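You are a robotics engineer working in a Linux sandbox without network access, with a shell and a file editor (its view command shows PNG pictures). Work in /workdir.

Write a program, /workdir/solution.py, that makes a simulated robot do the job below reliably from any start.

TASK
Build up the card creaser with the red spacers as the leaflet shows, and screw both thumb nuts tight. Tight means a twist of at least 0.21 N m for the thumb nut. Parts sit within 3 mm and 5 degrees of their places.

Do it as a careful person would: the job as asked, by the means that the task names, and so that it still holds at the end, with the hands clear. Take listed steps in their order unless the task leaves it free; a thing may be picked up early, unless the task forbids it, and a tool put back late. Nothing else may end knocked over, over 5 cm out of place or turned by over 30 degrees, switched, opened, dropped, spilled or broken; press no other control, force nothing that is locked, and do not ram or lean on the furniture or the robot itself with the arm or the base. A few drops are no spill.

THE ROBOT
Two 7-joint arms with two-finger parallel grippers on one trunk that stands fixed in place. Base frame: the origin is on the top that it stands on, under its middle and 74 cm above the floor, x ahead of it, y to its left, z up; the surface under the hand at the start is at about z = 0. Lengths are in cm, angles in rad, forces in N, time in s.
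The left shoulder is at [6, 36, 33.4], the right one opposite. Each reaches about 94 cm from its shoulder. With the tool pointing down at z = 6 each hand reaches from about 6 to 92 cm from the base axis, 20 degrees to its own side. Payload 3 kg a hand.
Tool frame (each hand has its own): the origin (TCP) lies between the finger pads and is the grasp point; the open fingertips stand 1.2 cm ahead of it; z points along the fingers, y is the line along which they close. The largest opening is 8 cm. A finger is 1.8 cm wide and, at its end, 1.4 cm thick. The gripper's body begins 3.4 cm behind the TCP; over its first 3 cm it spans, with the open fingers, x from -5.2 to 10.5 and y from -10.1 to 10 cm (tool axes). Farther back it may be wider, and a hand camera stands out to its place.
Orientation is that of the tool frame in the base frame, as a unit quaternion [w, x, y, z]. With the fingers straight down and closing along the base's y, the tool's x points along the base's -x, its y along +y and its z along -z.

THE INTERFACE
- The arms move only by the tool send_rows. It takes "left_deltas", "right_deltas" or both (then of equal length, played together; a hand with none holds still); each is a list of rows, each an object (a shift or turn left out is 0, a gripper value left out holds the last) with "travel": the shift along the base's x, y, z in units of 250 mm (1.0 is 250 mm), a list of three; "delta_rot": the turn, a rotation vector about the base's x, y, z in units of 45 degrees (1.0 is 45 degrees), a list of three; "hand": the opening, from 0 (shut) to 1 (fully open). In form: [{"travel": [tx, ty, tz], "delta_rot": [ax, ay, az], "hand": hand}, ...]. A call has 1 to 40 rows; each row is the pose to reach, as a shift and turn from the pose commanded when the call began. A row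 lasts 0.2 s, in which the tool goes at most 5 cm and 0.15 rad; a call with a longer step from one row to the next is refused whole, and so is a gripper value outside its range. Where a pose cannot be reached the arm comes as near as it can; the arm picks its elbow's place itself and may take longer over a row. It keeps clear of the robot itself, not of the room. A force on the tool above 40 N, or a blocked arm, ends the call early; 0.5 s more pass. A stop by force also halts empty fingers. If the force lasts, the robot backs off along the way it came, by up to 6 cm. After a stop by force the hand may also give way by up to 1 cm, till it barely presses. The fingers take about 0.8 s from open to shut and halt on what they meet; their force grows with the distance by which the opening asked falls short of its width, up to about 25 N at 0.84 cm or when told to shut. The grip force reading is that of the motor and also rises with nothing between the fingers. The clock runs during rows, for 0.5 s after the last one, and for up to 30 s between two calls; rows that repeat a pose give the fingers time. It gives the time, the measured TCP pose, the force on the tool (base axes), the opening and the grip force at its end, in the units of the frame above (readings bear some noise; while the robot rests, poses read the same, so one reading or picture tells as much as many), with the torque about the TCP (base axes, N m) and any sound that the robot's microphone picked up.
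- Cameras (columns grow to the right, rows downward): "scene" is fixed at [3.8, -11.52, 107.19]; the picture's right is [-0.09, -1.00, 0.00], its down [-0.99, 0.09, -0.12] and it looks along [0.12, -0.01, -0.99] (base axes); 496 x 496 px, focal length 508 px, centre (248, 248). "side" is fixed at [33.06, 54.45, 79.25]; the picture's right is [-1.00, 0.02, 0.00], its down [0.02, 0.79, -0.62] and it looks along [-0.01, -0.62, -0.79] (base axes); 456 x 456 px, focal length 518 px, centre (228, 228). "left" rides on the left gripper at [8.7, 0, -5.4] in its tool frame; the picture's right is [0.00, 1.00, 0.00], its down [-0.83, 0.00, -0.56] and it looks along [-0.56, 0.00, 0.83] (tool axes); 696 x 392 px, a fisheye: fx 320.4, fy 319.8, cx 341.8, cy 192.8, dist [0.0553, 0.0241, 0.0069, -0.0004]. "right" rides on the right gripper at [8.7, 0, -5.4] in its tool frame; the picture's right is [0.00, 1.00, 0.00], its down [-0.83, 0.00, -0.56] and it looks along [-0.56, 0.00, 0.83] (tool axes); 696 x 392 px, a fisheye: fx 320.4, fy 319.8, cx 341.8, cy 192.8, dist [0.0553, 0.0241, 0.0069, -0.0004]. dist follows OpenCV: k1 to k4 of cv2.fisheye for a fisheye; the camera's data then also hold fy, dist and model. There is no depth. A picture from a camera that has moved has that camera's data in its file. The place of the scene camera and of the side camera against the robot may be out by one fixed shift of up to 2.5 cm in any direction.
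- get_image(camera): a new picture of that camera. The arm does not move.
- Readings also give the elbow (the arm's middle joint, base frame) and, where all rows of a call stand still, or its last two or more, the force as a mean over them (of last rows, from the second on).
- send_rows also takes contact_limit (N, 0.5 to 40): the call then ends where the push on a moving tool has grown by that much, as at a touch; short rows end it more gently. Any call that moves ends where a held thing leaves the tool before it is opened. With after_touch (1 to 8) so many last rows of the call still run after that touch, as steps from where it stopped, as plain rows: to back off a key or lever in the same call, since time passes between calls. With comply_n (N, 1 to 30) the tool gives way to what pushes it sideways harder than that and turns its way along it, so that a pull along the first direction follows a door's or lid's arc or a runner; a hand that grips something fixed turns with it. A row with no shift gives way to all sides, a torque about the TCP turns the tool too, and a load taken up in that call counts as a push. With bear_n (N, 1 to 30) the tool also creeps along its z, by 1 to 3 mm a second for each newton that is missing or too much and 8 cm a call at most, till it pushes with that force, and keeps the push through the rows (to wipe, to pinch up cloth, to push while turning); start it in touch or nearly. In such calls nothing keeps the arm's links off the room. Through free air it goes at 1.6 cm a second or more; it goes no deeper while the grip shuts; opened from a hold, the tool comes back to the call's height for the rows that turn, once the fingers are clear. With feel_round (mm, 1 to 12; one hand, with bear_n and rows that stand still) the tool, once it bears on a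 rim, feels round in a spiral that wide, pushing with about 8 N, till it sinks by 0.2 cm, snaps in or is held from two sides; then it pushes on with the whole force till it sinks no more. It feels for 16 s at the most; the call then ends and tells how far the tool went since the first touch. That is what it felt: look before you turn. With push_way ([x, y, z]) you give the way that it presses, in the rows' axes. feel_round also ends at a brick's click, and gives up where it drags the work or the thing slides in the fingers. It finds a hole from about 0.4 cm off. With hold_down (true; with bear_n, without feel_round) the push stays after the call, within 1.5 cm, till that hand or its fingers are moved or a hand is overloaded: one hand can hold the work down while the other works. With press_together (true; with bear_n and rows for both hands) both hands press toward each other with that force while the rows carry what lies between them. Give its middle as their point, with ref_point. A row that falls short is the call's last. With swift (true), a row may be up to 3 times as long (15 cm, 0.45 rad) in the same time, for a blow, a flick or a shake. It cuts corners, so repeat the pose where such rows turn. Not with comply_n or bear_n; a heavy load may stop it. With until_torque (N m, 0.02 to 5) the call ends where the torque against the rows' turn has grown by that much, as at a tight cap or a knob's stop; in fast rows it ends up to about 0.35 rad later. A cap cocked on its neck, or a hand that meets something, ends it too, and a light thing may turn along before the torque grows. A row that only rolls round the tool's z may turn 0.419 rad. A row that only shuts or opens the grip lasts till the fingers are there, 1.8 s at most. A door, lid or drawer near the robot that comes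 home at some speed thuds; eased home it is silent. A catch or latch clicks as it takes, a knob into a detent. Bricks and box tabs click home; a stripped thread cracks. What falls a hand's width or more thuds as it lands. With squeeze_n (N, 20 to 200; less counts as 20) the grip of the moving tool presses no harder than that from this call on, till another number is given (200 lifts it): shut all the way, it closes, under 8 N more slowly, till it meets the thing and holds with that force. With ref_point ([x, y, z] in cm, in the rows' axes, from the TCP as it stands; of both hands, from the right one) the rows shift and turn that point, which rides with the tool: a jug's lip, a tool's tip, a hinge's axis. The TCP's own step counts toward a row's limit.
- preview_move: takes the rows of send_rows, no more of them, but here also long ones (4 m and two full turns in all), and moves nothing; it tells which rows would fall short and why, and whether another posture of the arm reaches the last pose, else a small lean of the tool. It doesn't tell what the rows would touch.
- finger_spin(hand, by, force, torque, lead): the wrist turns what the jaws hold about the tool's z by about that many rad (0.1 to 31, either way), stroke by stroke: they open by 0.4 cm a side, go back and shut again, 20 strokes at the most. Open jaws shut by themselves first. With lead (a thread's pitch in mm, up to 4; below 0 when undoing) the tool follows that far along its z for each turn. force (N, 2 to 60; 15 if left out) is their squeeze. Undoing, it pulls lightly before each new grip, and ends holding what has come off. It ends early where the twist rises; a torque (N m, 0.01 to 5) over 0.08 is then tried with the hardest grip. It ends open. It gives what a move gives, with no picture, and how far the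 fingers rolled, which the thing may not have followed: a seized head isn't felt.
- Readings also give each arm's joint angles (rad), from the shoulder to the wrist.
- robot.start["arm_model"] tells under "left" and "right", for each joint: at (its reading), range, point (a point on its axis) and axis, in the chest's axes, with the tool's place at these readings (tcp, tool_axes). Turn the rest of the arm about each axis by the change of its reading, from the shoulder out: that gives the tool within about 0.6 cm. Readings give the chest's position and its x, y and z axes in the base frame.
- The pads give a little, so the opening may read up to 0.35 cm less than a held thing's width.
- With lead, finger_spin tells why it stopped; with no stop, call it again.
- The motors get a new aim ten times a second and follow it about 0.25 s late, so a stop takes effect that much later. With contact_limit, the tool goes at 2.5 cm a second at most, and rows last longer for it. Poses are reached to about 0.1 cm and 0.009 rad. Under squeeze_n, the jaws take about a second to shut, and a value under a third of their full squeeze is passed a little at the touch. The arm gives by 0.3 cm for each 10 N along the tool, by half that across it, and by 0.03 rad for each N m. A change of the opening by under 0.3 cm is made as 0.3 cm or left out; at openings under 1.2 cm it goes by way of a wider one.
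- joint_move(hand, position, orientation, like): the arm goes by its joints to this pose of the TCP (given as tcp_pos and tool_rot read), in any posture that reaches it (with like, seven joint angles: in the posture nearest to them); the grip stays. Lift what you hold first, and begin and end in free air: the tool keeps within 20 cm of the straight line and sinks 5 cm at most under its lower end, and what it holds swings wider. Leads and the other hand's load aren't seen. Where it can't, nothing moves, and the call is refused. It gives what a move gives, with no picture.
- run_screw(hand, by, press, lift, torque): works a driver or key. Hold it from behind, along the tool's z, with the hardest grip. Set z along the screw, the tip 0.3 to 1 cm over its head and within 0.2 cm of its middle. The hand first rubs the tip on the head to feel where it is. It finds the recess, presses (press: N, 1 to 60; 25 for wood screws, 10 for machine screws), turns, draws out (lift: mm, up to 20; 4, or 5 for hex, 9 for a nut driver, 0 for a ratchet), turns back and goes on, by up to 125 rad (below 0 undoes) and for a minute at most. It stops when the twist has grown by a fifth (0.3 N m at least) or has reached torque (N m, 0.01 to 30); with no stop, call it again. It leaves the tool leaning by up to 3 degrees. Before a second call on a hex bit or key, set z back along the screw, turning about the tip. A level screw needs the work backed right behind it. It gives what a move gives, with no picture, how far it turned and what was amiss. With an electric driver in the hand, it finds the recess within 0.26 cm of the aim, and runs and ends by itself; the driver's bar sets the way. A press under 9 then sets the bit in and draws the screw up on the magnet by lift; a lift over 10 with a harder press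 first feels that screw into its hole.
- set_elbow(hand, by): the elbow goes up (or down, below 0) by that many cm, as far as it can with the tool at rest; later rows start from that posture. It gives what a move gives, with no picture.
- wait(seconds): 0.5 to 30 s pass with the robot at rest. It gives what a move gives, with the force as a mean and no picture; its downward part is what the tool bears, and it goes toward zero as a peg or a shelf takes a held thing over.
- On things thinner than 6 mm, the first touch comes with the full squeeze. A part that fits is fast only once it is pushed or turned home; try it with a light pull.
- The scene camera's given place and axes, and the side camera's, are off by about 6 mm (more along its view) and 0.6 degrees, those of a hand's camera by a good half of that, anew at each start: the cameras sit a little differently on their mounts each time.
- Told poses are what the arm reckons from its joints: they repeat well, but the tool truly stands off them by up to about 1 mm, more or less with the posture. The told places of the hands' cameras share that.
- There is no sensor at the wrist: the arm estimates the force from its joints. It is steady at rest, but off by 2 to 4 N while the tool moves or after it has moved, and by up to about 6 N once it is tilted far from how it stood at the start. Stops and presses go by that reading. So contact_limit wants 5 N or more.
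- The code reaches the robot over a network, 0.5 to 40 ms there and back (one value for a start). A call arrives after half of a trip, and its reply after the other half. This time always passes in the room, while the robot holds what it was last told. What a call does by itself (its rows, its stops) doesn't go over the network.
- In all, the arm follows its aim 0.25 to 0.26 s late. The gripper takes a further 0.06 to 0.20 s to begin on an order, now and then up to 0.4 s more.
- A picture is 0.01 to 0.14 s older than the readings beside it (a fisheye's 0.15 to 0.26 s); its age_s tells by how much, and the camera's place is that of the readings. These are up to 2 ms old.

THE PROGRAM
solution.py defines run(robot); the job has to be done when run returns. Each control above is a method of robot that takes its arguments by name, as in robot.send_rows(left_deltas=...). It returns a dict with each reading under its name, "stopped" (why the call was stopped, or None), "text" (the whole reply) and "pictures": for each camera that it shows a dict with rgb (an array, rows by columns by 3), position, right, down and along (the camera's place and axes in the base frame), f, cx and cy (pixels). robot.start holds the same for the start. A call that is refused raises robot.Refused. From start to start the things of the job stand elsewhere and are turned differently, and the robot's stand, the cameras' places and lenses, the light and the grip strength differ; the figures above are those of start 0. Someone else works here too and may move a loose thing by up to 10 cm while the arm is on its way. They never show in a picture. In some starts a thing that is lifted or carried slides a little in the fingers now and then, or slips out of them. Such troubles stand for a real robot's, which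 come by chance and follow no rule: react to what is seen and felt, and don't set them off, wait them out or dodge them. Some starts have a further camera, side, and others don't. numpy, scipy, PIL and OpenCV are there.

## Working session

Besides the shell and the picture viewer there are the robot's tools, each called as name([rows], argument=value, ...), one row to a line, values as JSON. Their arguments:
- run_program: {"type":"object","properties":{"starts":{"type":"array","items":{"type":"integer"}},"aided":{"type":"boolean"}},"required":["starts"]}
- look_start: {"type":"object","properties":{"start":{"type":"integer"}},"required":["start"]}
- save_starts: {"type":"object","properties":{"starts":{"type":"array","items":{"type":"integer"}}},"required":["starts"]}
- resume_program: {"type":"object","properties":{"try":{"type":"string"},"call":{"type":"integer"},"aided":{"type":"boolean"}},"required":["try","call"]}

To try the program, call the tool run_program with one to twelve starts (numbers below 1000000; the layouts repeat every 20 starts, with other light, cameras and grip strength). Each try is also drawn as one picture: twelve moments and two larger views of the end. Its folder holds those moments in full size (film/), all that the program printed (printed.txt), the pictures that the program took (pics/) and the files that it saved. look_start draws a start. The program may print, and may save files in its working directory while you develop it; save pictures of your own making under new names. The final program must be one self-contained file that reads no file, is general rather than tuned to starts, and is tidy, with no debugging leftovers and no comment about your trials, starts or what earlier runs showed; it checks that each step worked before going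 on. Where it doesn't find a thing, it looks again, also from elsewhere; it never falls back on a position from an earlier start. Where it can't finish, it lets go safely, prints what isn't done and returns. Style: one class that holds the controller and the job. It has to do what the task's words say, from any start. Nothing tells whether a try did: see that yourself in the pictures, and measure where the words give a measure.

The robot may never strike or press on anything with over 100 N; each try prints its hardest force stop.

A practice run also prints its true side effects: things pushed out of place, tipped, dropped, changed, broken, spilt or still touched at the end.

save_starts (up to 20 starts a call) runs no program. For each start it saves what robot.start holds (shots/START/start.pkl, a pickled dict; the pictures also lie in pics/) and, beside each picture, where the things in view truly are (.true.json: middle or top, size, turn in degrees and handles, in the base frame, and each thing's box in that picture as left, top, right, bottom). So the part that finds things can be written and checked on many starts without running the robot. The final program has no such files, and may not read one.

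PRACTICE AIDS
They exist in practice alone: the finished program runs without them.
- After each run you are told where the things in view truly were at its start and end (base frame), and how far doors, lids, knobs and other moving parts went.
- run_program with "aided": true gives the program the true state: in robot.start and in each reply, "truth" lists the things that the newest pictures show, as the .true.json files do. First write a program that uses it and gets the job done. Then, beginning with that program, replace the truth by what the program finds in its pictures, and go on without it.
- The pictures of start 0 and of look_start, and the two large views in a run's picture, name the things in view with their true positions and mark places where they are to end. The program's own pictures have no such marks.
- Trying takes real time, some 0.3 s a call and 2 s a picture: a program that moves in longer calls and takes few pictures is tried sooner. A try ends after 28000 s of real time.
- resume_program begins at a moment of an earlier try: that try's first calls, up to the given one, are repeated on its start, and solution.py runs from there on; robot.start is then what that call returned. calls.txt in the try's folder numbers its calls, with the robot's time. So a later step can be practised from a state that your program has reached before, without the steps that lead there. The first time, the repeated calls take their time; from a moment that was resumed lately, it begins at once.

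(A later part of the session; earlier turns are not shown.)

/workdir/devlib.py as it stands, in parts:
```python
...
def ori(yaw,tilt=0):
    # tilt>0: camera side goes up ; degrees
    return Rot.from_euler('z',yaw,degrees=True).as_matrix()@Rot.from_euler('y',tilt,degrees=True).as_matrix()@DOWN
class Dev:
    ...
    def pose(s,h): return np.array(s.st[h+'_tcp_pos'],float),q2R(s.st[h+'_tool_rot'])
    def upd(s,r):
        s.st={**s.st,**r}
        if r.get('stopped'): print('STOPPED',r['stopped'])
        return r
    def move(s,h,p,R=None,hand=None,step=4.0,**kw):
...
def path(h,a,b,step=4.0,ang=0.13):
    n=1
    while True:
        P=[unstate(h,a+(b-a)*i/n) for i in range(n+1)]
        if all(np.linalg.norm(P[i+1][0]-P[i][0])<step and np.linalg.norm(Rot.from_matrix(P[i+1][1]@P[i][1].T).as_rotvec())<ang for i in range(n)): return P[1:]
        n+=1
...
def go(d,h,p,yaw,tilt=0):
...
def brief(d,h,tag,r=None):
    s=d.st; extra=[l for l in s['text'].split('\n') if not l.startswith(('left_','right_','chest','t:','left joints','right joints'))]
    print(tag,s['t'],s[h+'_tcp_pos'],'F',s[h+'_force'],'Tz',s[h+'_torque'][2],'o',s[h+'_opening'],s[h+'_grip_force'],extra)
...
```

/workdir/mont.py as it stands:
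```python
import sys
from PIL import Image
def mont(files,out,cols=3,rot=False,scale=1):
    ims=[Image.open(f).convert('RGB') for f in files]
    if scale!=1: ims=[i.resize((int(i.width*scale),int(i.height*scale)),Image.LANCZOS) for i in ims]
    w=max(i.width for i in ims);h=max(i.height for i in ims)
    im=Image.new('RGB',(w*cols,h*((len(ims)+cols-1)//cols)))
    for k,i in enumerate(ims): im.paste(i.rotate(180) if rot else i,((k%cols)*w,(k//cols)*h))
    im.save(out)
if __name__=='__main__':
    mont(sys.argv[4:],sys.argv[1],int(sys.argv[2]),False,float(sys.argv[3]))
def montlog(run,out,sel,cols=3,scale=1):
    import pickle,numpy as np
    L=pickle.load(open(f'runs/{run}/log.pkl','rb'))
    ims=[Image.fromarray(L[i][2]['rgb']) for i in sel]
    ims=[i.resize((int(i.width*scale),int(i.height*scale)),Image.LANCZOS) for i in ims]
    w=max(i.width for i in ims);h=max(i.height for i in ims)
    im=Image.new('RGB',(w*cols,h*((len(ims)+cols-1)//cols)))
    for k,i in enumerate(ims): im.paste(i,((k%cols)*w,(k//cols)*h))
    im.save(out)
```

```bash
cd /workdir; sed -e "s/'size.*'yaw/'yaw/" runs/007_start0/printed.txt | cut -c1-330
```

```text
collar grip 17.2 [33.4, -7.42, 1.4] F [1.2, 1.1, -0.5] Tz -0.13 o 2.73 24.5 []
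hover 26.1 [23.44, -0.12, 14.97] F [-0.1, -0.5, -2.1] Tz -0.09 o 2.73 25.1 []
{'name': 'steel collar', 'centre': [23.4, -0.1, 14.2], 'yaw': 178.0, 'tilt': 0, 'foot_top_z': [13.6, 14.8]}
down 28.6 [23.49, -0.15, 11.02] F [0.6, 0.0, -0.4] Tz 0.02 o 2.73 25.0 []
{'name': 'steel collar', 'centre': [23.5, -0.2, 10.3], 'yaw': 179.0, 'tilt': 0, 'foot_top_z': [9.7, 10.9]}
open 30.6 [23.48, -0.15, 11.03] F [0.6, 0.1, 0.0] Tz 0.02 o 3.74 0.1 []
up 32.6 [23.42, -0.09, 19.93] F [-0.5, 0.8, -2.7] Tz -0.2 o 3.74 0.0 []
{'name': 'steel collar', 'centre': [23.5, -0.1, 2.0], 'yaw': -173.0, 'tilt': 0, 'foot_top_z': [1.4, 2.6]}
roller grip 45.7 [30.62, -14.38, 1.32] F [0.6, 0.0, -1.1] Tz 0.02 o 5.54 24.9 []
hover 55.4 [23.45, -5.83, 14.96] F [-0.3, 0.0, -1.8] Tz 0.0 o 5.54 24.8 []
{'name': 'rubber roller', 'centre': [23.4, -5.8, 14.4], 'yaw': -146.0, 'tilt': 0, 'foot_top_z': [13.6, 15.2]}
down 58.0 [23.52, -5.85, 11.0] F [0.2, 0.9, -0.7] Tz -0.02 o 5.54 25.3 []
{'name': 'rubber roller', 'centre': [23.5, -5.8, 10.4], 'yaw': -146.0, 'tilt': 0, 'foot_top_z': [9.6, 11.3]}
open 59.9 [23.52, -5.85, 10.97] F [-0.1, 0.2, -0.4] Tz -0.02 o 6.55 0.1 []
up 61.9 [23.47, -5.84, 20.01] F [1.3, -1.0, -3.6] Tz -0.26 o 6.55 0.1 []
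{'name': 'rubber roller', 'centre': [23.5, -5.8, 2.2], 'yaw': -148.0, 'tilt': 0, 'foot_top_z': [1.4, 3.0]}
wheel grip 73.5 [32.6, 14.62, 1.28] F [-0.7, 0.2, 0.4] Tz -0.07 o 5.45 25.0 []
hover 81.7 [23.42, -0.18, 15.0] F [0.2, 0.3, -3.1] Tz -0.15 o 5.45 24.7 []
{'name': 'creasing wheel', 'centre': [23.4, -0.1, 14.5], 'yaw': -50.0, 'tilt': 0, 'foot_top_z': [13.7, 15.3]}
down 84.4 [23.5, -0.15, 10.99] F [0.4, -3.7, -1.4] Tz -0.05 o 5.45 24.6 []
{'name': 'creasing wheel', 'centre': [23.5, -0.1, 10.5], 'yaw': -50.0, 'tilt': 0, 'foot_top_z': [9.7, 11.3]}
open 86.3 [23.5, -0.15, 10.99] F [0.7, -0.8, 0.2] Tz -0.16 o 6.44 0.0 []
up 88.4 [23.44, -0.13, 19.92] F [0.1, 0.7, -2.9] Tz -0.08 o 6.44 0.0 []
{'name': 'creasing wheel', 'centre': [23.5, -0.1, 3.4], 'yaw': -47.0, 'tilt': 0, 'foot_top_z': [2.6, 4.2]}
long grip 100.0 [38.2, 26.41, 4.23] F [0.8, 0.2, -1.1] Tz -0.09 o 2.52 25.0 []
hover 108.7 [23.49, -0.14, 17.79] F [0.0, -0.1, -0.5] Tz 0.06 o 2.52 25.2 []
{'name': 'long spacer', 'centre': [23.5, -0.1, 16.0], 'yaw': -169.0, 'tilt': 0, 'foot_top_z': [13.6, 18.4]}
down 112.7 [23.53, -0.17, 11.09] F [-1.2, -3.8, -0.3] Tz 0.03 o 2.52 25.4 []
{'name': 'long spacer', 'centre': [23.5, -0.1, 9.3], 'yaw': -170.0, 'tilt': 0, 'foot_top_z': [6.8, 11.7]}
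open 115.0 [23.53, -0.17, 11.06] F [0.4, 0.0, -0.8] Tz 0.03 o 3.51 0.0 []
up 117.0 [23.56, -0.14, 20.03] F [-0.5, 0.4, -2.0] Tz -0.16 o 3.51 0.0 []
{'name': 'long spacer', 'centre': [23.5, -0.2, 6.6], 'yaw': -169.0, 'tilt': 0, 'foot_top_z': [4.2, 9.0]}
roller grip 127.9 [40.41, -9.9, 1.42] F [-1.2, 0.6, -1.1] Tz -0.08 o 5.39 25.1 []
hover 135.5 [23.39, -0.17, 15.0] F [-0.1, 1.2, -1.6] Tz 0.09 o 5.39 25.4 []
{'name': 'rubber roller', 'centre': [23.4, -0.1, 14.4], 'yaw': -104.0, 'tilt': 1, 'foot_top_z': [13.5, 15.2]}
STOPPED stopped in row 11 (left hand): the force on the tool changed by as much as was asked; the commanded pose now lies on the row's line, as far along as the tool got
down 138.6 [23.53, -0.17, 11.1] F [0.1, -1.2, -1.1] Tz 0.04 o 5.39 25.0 ["stopped in row 11 (left hand): the force on the tool changed by as much as was asked; the commanded pose now lies on the row's line, as far along as the tool got"]
{'name': 'rubber roller', 'centre': [23.5, -0.1, 10.6], 'yaw': -104.0, 'tilt': 0, 'foot_top_z': [9.7, 11.4]}
open 140.5 [23.52, -0.08, 11.15] F [0.1, -0.9, -0.3] Tz -0.02 o 6.5 0.2 []
up 142.6 [23.5, -0.13, 19.99] F [1.4, -0.5, -2.3] Tz -0.19 o 6.5 0.2 []
{'name': 'rubber roller', 'centre': [23.5, -0.2, 9.8], 'yaw': -104.0, 'tilt': 0, 'foot_top_z': [9.0, 10.6]}
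collar grip 153.2 [25.19, 13.49, 1.35] F [-0.2, 0.7, -0.6] Tz 0.03 o 2.67 25.1 []
hover 161.1 [23.51, -0.09, 14.94] F [0.8, 1.3, -1.9] Tz -0.07 o 2.67 25.4 []
{'name': 'steel collar', 'centre': [23.5, -0.1, 2.0], 'yaw': -173.0, 'tilt': 0, 'foot_top_z': [1.4, 2.6]}
STOPPED stopped in row 8 (left hand): the force on the tool changed by as much as was asked; the commanded pose now lies on the row's line, as far along as the tool got
down 163.7 [23.47, -0.12, 12.0] F [0.6, 1.5, -0.7] Tz -0.02 o 2.67 24.5 ["stopped in row 8 (left hand): the force on the tool changed by as much as was asked; the commanded pose now lies on the row's line, as far along as the tool got"]
{'name': 'steel collar', 'centre': [23.5, -0.1, 2.0], 'yaw': -173.0, 'tilt': 0, 'foot_top_z': [1.4, 2.6]}
open 165.6 [23.47, -0.12, 11.99] F [0.4, 1.5, -0.2] Tz -0.02 o 3.65 0.1 []
up 167.9 [23.53, -0.13, 19.97] F [0.1, -0.3, -2.4] Tz -0.13 o 3.65 0.1 []
{'name': 'steel collar', 'centre': [23.5, -0.1, 2.0], 'yaw': -173.0, 'tilt': 0, 'foot_top_z': [1.4, 2.6]}
STOPPED stopped in row 5 (left hand): the force on the tool passed its limit at 40 N (the readings are from after the stop); the commanded pose is now the measured one
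SHORT left [35.4, -23.8, 1.35] -151 [ 35.34 -23.81   2.19] []
bridge grip 178.5 [35.35, -23.8, 2.22] F [0.6, 0.4, -1.2] Tz -0.16 o 0.0 17.9 ['stops so far: 1, the hardest at 40 N']
hover 186.6 [23.47, -2.95, 14.92] F [-0.3, -0.1, -0.6] Tz 0.02 o 0.0 17.8 ['stops so far: 1, the hardest at 40 N']
{'name': 'shaft bridge', 'centre': [40.5, -19.0, 0.5], 'yaw': 31.0, 'tilt': 0, 'foot_top_z': [0.0, 1.0]}
down 188.1 [23.55, -2.94, 12.97] F [0.0, 0.3, 0.3] Tz 0.06 o 0.0 17.9 ['stops so far: 1, the hardest at 40 N']
{'name': 'shaft bridge', 'centre': [40.5, -19.0, 0.5], 'yaw': 31.0, 'tilt': 0, 'foot_top_z': [0.0, 1.0]}
open 190.4 [23.49, -2.92, 12.99] F [0.4, -0.1, -0.5] Tz 0.04 o 3.89 0.0 ['stops so far: 1, the hardest at 40 N']
up 192.7 [23.5, -3.03, 20.0] F [0.9, -0.2, -3.3] Tz -0.06 o 3.89 0.0 ['stops so far: 1, the hardest at 40 N']
{'name': 'shaft bridge', 'centre': [40.5, -19.0, 0.5], 'yaw': 31.0, 'tilt': 0, 'foot_top_z': [0.0, 1.0]}
nut grip 203.1 [13.75, -14.26, 1.53] F [0.6, 0.4, -1.8] Tz -0.04 o 2.73 24.9 ['stops so far: 1, the hardest at 40 N']
hover 210.8 [23.5, -0.1, 15.08] F [2.3, 2.7, -0.3] Tz 0.02 o 2.7 25.6 ['stops so far: 1, the hardest at 40 N']
{'name': 'thumb nut', 'centre': [23.5, -0.2, 14.5], 'yaw': 39.0, 'tilt': 0, 'foot_top_z': [13.6, 15.4]}
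STOPPED stopped in row 2 (left hand): the force on the tool changed by as much as was asked; the commanded pose now lies on the row's line, as far along as the tool got
SHORT left [23.48  -0.125 14.   ] [23.5  -0.13 15.03] 0.00468780030622431 t: 211.7
left_tcp_pos: [23.5, -0.13, 15.03]
left_tool_rot: [0.001, 0.708, 0.707, -0.002]
left_force: [1.7, -1.2, -1.6]
left_torque: [-0.14, 0.05, -0.04]
left_opening: 2.7
left_grip_force: 24.8
left_joint angles: [-0.031, -0.199, 1.216, 2.71, 0.38, 0.531, -0.726]
left_elbow: [2.81, 28.2, 64.91]
right_tcp_pos: [40.01, -46.0, 44.98]
right_tool_rot: [0.0, 0.0, 1.0, 0.0]
right_force: [-3.9, -0.3, -1.3]
right_torque: [0.09, -0.4, -0.19]
right_opening: 8.0
right_grip_force: 0.0
right_joint angles: [-0.248, -0.651, -0.03, 2.379, -0.017, 1.414, -0.267]
right_elbow: [-6.29, -33.22, 63.51]
left joints al
down 211.7 [23.5, -0.13, 15.03] F [1.7, -1.2, -1.6] Tz -0.04 o 2.7 24.8 ['stops so far: 1, the hardest at 40 N', "stopped in row 2 (left hand): the force on the tool changed by as much as was asked; the commanded pose now lies on the row's line, as far along as the tool got"]
{'name': 'thumb nut', 'centre': [23.5, -0.1, 14.5], 'yaw': 41.0, 'tilt': 0, 'foot_top_z': [13.6, 15.4]}
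spin 275.2 [23.49, -0.18, 14.68] F [1.3, -1.4, -2.2] Tz -0.12 o 4.18 0.0 ['stops so far: 1, the hardest at 40 N', 'fingers rolled: 18.5', 'strokes: 7']
STOPPED the twist at the wrist rose to the torque asked for
spin 350.1 [23.53, -0.11, 14.45] F [0.1, 0.2, -0.3] Tz -0.04 o 4.21 0.1 ['stops so far: 1, the hardest at 40 N', 'fingers rolled: 13.98', 'strokes: 8', 'stopped: the twist at the wrist rose to the torque asked for']
STOPPED the twist at the wrist rose to the torque asked for
spin 365.9 [23.53, -0.12, 14.45] F [-0.1, 0.7, -0.4] Tz -0.23 o 4.21 0.1 ['stops so far: 1, the hardest at 40 N', 'fingers rolled: 0.925', 'strokes: 2', 'stopped: the twist at the wrist rose to the torque asked for']
open 367.2 [23.53, -0.12, 14.45] F [-0.1, 0.5, -0.5] Tz -0.22 o 3.71 0.0 ['stops so far: 1, the hardest at 40 N']
up 369.4 [23.48, -0.12, 20.02] F [1.3, -0.4, -3.1] Tz -0.17 o 3.71 0.0 ['stops so far: 1, the hardest at 40 N']
{'name': 'thumb nut', 'centre': [23.5, -0.1, 13.8], 'yaw': -34.0, 'tilt': 0, 'foot_top_z': [12.9, 14.7]}
```

```bash
cd /workdir; python3 -c "
from mont import *
import pickle
L=pickle.load(open('runs/007_start0/log.pkl','rb'))
n=[l[0] for l in L]
ix=lambda s,k=0:[i for i,x in enumerate(n) if x==s][k]
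montlog('007_start0','v/a.png',[ix('collar over'),ix('collar held'),ix('collar hover'),ix('wheel hover'),ix('long hover'),ix('roller hover',1),ix('collar hover',1),ix('collar after',1),ix('roller over',1),ix('bridge over'),ix('nut hover'),ix('nut after')],3,0.9)
for l in L[::7]: print(l[0],l[3]['t'],[t['centre'] for t in l[3]['truth'] if 'bridge' in t['name']])
"
```

```text
collar over 13.7 [[35.4, -23.8, 0.5]]
roller over 41.7 [[35.4, -23.8, 0.5]]
wheel over 69.4 [[35.4, -23.8, 0.5]]
long over 96.7 [[35.4, -23.8, 0.5]]
roller over 123.8 [[35.4, -23.8, 0.5]]
collar over 149.0 [[35.4, -23.8, 0.5]]
bridge over 175.0 [[35.4, -23.8, 0.5]]
nut over 199.4 [[40.5, -19.0, 0.5]]
```

View /workdir/v/a.png

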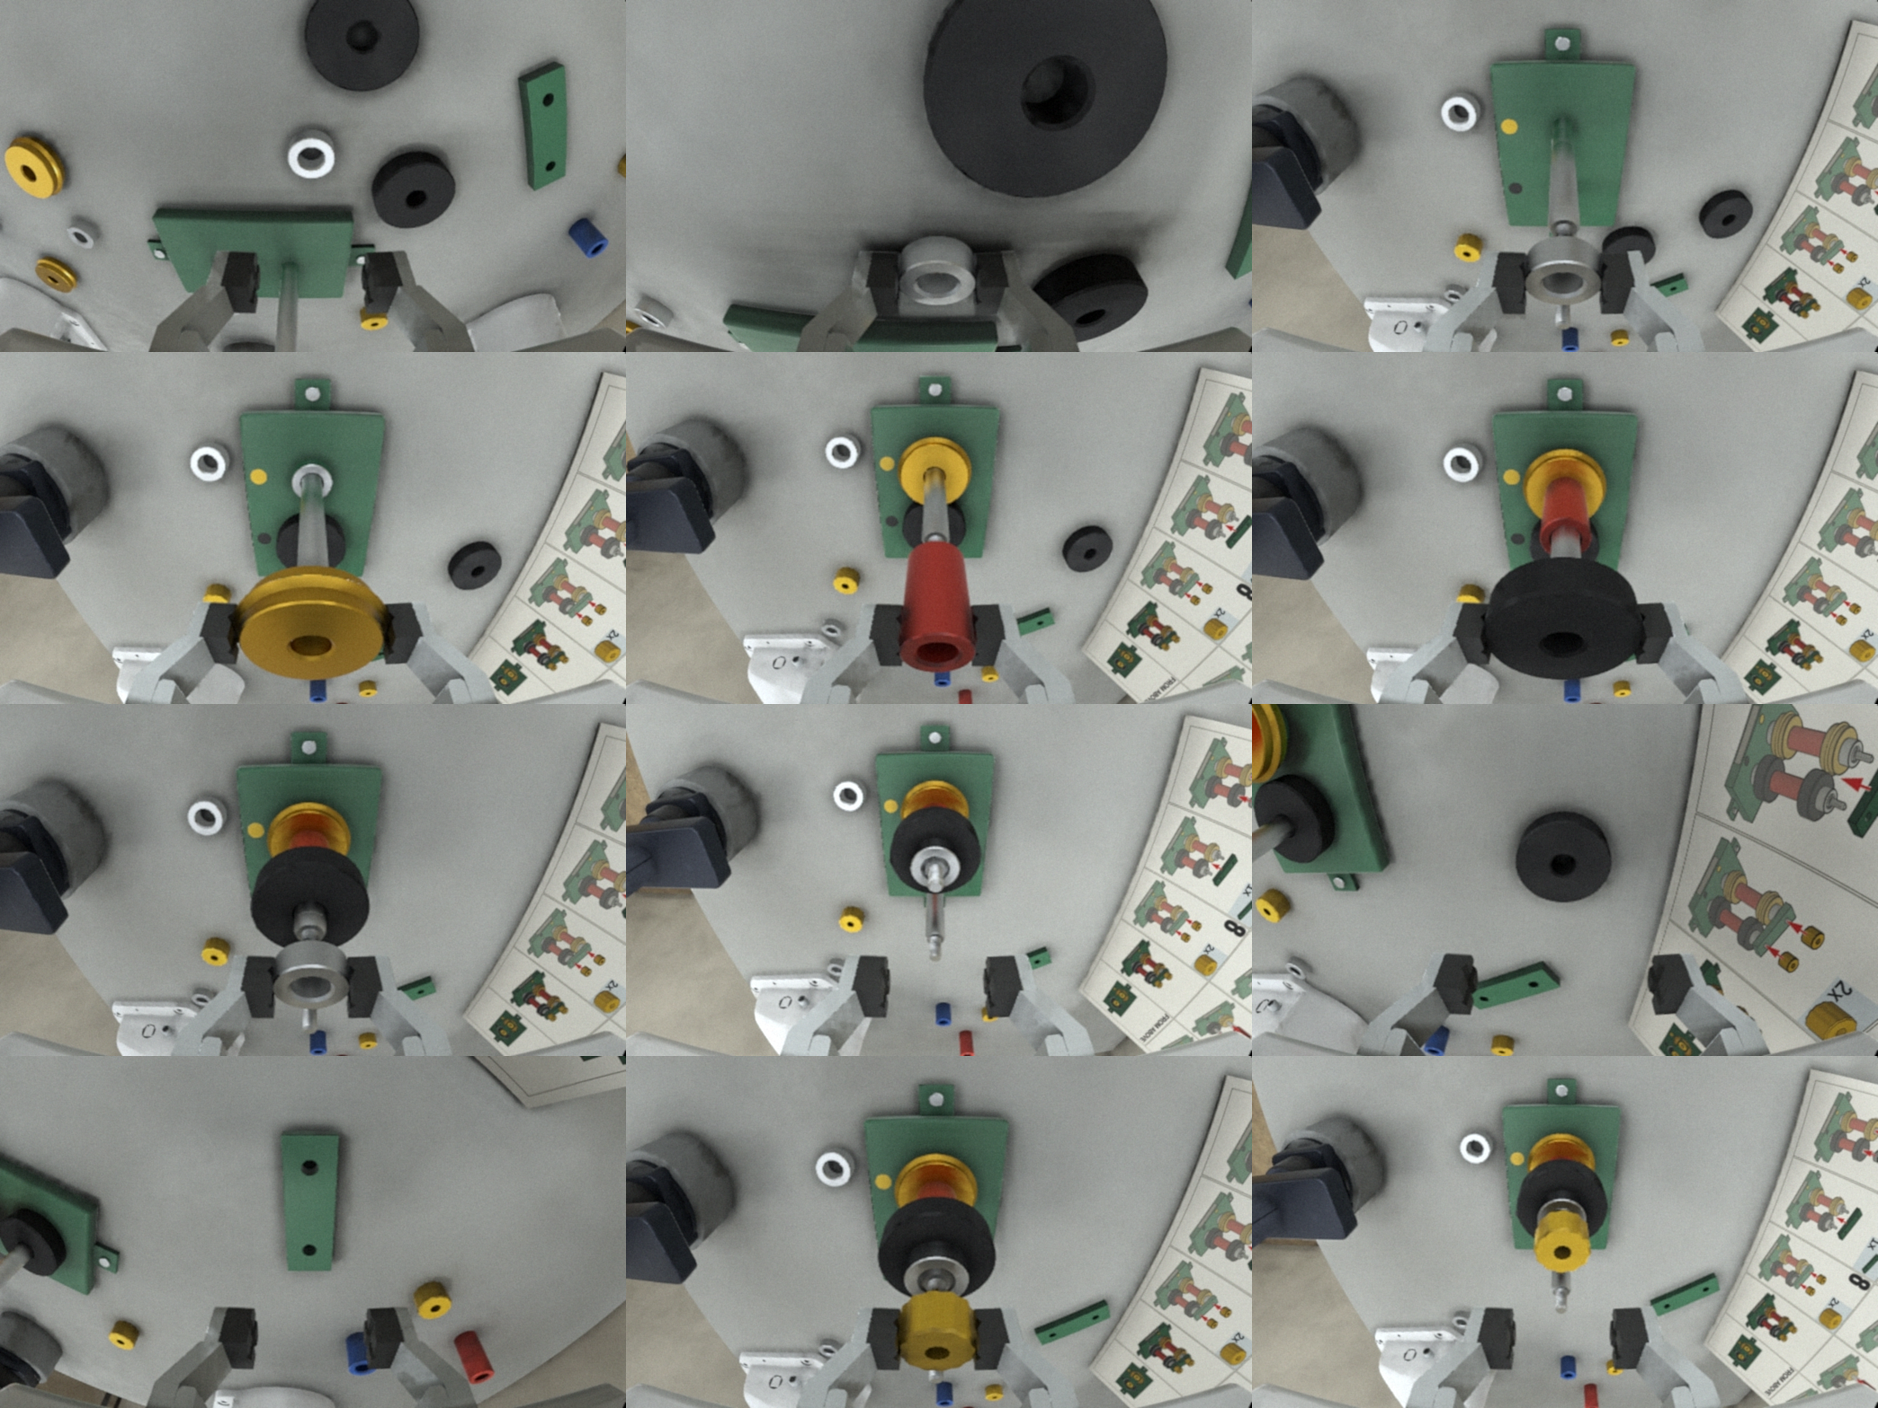

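```bash
cd /workdir; grep -n "" runs/007_start0/calls.txt | awk -F'[: ]' '($3>=25.5 && $3<=28.7) || ($3>=190 && $3<=196)' | cut -d: -f2
sed -i "s/    if e>0.4 or a>0.03: print('SHORT'.*/    pass/; s/if r.get('stopped'): print('STOPPED',r\['stopped'\])/pass/" devlib.py
sed -i "s/^def brief.*/def brief(d,h,tag,r=None):/; s/,extra)/,[e[:60] for e in extra if 'so far' not in e])/" devlib.py
cat > solution.py <<'E'
import sys,time; sys.path.insert(0,'/workdir')
from devlib import *
def run(robot):
    d=Dev(robot); h='left'
    L=np.array([23.48,-0.125])
    for ax in (1,0):
      for o in (0.05,-0.05,0.1,-0.1,0.15,-0.15,0.2,-0.2,0.3,-0.3,0.4):
        S=L.copy(); S[ax]+=o
        go(d,h,[*S,15],-90); p=d.pose(h)[0]
        d.move(h,[*S,11.3],ori(-90),step=0.4,contact_limit=8); brief(d,h,f'{ax} {o} {p}')
        d.move(h,[*S,15],ori(-90),step=1)
        t=min([t for t in d.st['truth'] if 'collar' in t['name']],key=lambda t:-t['centre'][2]); print('     ',(t['centre']-d.pose(h)[0]).round(2),t['tilt'])
E
```

```text
18 26.1 s wait
19 26.1 s get_image
20 28.6 s send_rows
173 190.4 s send_rows
174 191.5 s send_rows
175 192.7 s send_rows
176 193.7 s wait
177 193.7 s get_image
178 193.7 s get_image
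179 196.0 s send_rows
```

```bash
cd /workdir; ls -la; cat solution.py; cat devlib.py
```

```text
total 92
drwxr-xr-x  8 agent agent 4096 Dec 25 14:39 .
drwxr-xr-x 22 root  root  4096 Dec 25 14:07 ..
drwxr-xr-x  2 agent agent 4096 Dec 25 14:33 __pycache__
-rw-r--r--  1 agent agent  547 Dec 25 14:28 basepos.py
-rw-r--r--  1 agent agent  389 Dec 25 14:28 bases.json
-rw-r--r--  1 agent agent  620 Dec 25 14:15 camlib.py
-rw-r--r--  1 agent agent 3723 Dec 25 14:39 devlib.py
-rw-r--r--  1 agent agent 3483 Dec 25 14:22 fitplate.py
-rw-r--r--  1 agent agent 3552 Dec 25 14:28 kin.py
-rw-r--r--  1 agent agent 1042 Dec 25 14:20 mont.py
-rw-r--r--  1 agent agent 1785 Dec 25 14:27 ov.py
drwxr-xr-x  2 agent agent 4096 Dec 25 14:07 pics
-rw-r--r--  1 agent agent 2926 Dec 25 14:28 plantest.py
drwxr-xr-x  9 agent agent 4096 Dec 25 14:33 runs
-rw-r--r--  1 agent agent  276 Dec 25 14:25 short.sh
drwxr-xr-x 22 agent agent 4096 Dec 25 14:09 shots
-rw-r--r--  1 agent agent  597 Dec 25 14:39 solution.py
drwxr-xr-x  3 agent agent 4096 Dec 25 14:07 start0
-rw-r--r--  1 agent agent 1645 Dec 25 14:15 tri.py
-rw-r--r--  1 agent agent  901 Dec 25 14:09 truth.py
drwxr-xr-x  2 agent agent 4096 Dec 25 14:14 v
-rw-r--r--  1 agent agent 2510 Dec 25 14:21 vis.py
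-rw-r--r--  1 agent agent  479 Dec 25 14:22 x.pkl
import sys,time; sys.path.insert(0,'/workdir')
from devlib import *
def run(robot):
    d=Dev(robot); h='left'
    L=np.array([23.48,-0.125])
    for ax in (1,0):
      for o in (0.05,-0.05,0.1,-0.1,0.15,-0.15,0.2,-0.2,0.3,-0.3,0.4):
        S=L.copy(); S[ax]+=o
        go(d,h,[*S,15],-90); p=d.pose(h)[0]
        d.move(h,[*S,11.3],ori(-90),step=0.4,contact_limit=8); brief(d,h,f'{ax} {o} {p}')
        d.move(h,[*S,15],ori(-90),step=1)
        t=min([t for t in d.st['truth'] if 'collar' in t['name']],key=lambda t:-t['centre'][2]); print('     ',(t['centre']-d.pose(h)[0]).round(2),t['tilt'])
import numpy as np, pickle
from scipy.spatial.transform import Rotation as Rot
def q2R(q): return Rot.from_quat([q[1],q[2],q[3],q[0]]).as_matrix()
def R2q(R):
    x,y,z,w=Rot.from_matrix(R).as_quat(); return [float(w),float(x),float(y),float(z)]
DOWN=np.diag([-1.,1,-1])
def ori(yaw,tilt=0):
    # tilt>0: camera side goes up ; degrees
    return Rot.from_euler('z',yaw,degrees=True).as_matrix()@Rot.from_euler('y',tilt,degrees=True).as_matrix()@DOWN
class Dev:
    def __init__(s,robot):
        s.r=robot; s.st=robot.start; s.n=0; s.log=[]
    def pose(s,h): return np.array(s.st[h+'_tcp_pos'],float),q2R(s.st[h+'_tool_rot'])
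    def upd(s,r):
        s.st={**s.st,**r}
        pass
        return r
    def move(s,h,p,R=None,hand=None,step=4.0,**kw):
        p0,R0=s.pose(h); p=np.array(p,float)
        if R is None: R=R0
        rv=Rot.from_matrix(R@R0.T).as_rotvec()
        n=int(max(1,np.ceil(np.linalg.norm(p-p0)/step),np.ceil(np.linalg.norm(rv)/0.14)))
        rows=[]
        for i in range(1,n+1):
            row={'travel':list((p-p0)*i/n/25),'delta_rot':list(rv*i/n/(np.pi/4))}
            if hand is not None: row['hand']=hand
            rows.append(row)
        r=s.upd(s.r.send_rows(**{h+'_deltas':rows},**kw))
        p1,R1=s.pose(h)
        e=np.linalg.norm(p1-p); a=np.linalg.norm(Rot.from_matrix(R@R1.T).as_rotvec())
        pass
        return r
    def pic(s,c,name=None):
        r=s.r.get_image(camera=c); pic=r['pictures'][c]
        s.log.append((name,c,pic,{k:v for k,v in {**s.st,**r}.items() if k!='pictures'}))
        return pic
    def save(s): pickle.dump(s.log,open('log.pkl','wb'))
SH={'left':np.array([6,36.]),'right':np.array([6,-36.])}; SG={'left':1,'right':-1}
def wrap(a): return (a+180)%360-180
def polar(h,p): d=np.array(p[:2])-SH[h]; return np.hypot(*d),np.degrees(np.arctan2(d[1],d[0]))
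def yawtilt(R):
    yaw=np.degrees(np.arctan2(-R[0,1],R[1,1])); M=Rot.from_euler('z',-yaw,degrees=True).as_matrix()@R@DOWN
    return yaw,np.degrees(np.arctan2(M[0,2],M[0,0]))
def state(h,p,yaw,tilt):
    r,az=polar(h,p); return np.array([r,az,p[2],wrap(SG[h]*(yaw-az)+45)-45,tilt])
def unstate(h,s):
    return np.r_[SH[h]+s[0]*np.array([np.cos(np.radians(s[1])),np.sin(np.radians(s[1]))]),s[2]],ori(s[1]+SG[h]*s[3],s[4])
def path(h,a,b,step=4.0,ang=0.13):
    n=1
    while True:
        P=[unstate(h,a+(b-a)*i/n) for i in range(n+1)]
        if all(np.linalg.norm(P[i+1][0]-P[i][0])<step and np.linalg.norm(Rot.from_matrix(P[i+1][1]@P[i][1].T).as_rotvec())<ang for i in range(n)): return P[1:]
        n+=1
def rows(p0,R0,P):
    return [{'travel':list((p-p0)/25),'delta_rot':list(Rot.from_matrix(R@R0.T).as_rotvec()/(np.pi/4))} for p,R in P]
def go(d,h,p,yaw,tilt=0):
    p0,R0=d.pose(h); P=path(h,state(h,p0,*yawtilt(R0)),state(h,p,yaw,tilt))
    while P:
        c,P=P[:22],P[22:]
        if not P: c=c+[c[-1]]*2
        p0,R0=d.pose(h); r=d.upd(d.r.send_rows(**{h+'_deltas':rows(p0,R0,c)}))
    e=np.linalg.norm(d.pose(h)[0]-p)
    if e>0.4: print('SHORT',h,p,yaw,d.pose(h)[0],[l for l in r['text'].split('\n') if 'reach' in l])
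    return r
def shot(d,h,name):
    d.upd(d.r.wait(seconds=0.5)); return d.pic(h,name)
def brief(d,h,tag,r=None):
    s=d.st; extra=[l for l in s['text'].split('\n') if not l.startswith(('left_','right_','chest','t:','left joints','right joints'))]
    print(tag,s['t'],s[h+'_tcp_pos'],'F',s[h+'_force'],'Tz',s[h+'_torque'][2],'o',s[h+'_opening'],s[h+'_grip_force'],[e[:60] for e in extra if 'so far' not in e])
def grip(d,h,o,**kw):
    return d.upd(d.r.send_rows(**{h+'_deltas':[{'hand':o/8}]},**kw))
def near(d,name,xy):
    return min([t for t in d.st['truth'] if name in t['name']],key=lambda t:np.hypot(t['centre'][0]-xy[0],t['centre'][1]-xy[1]))
```

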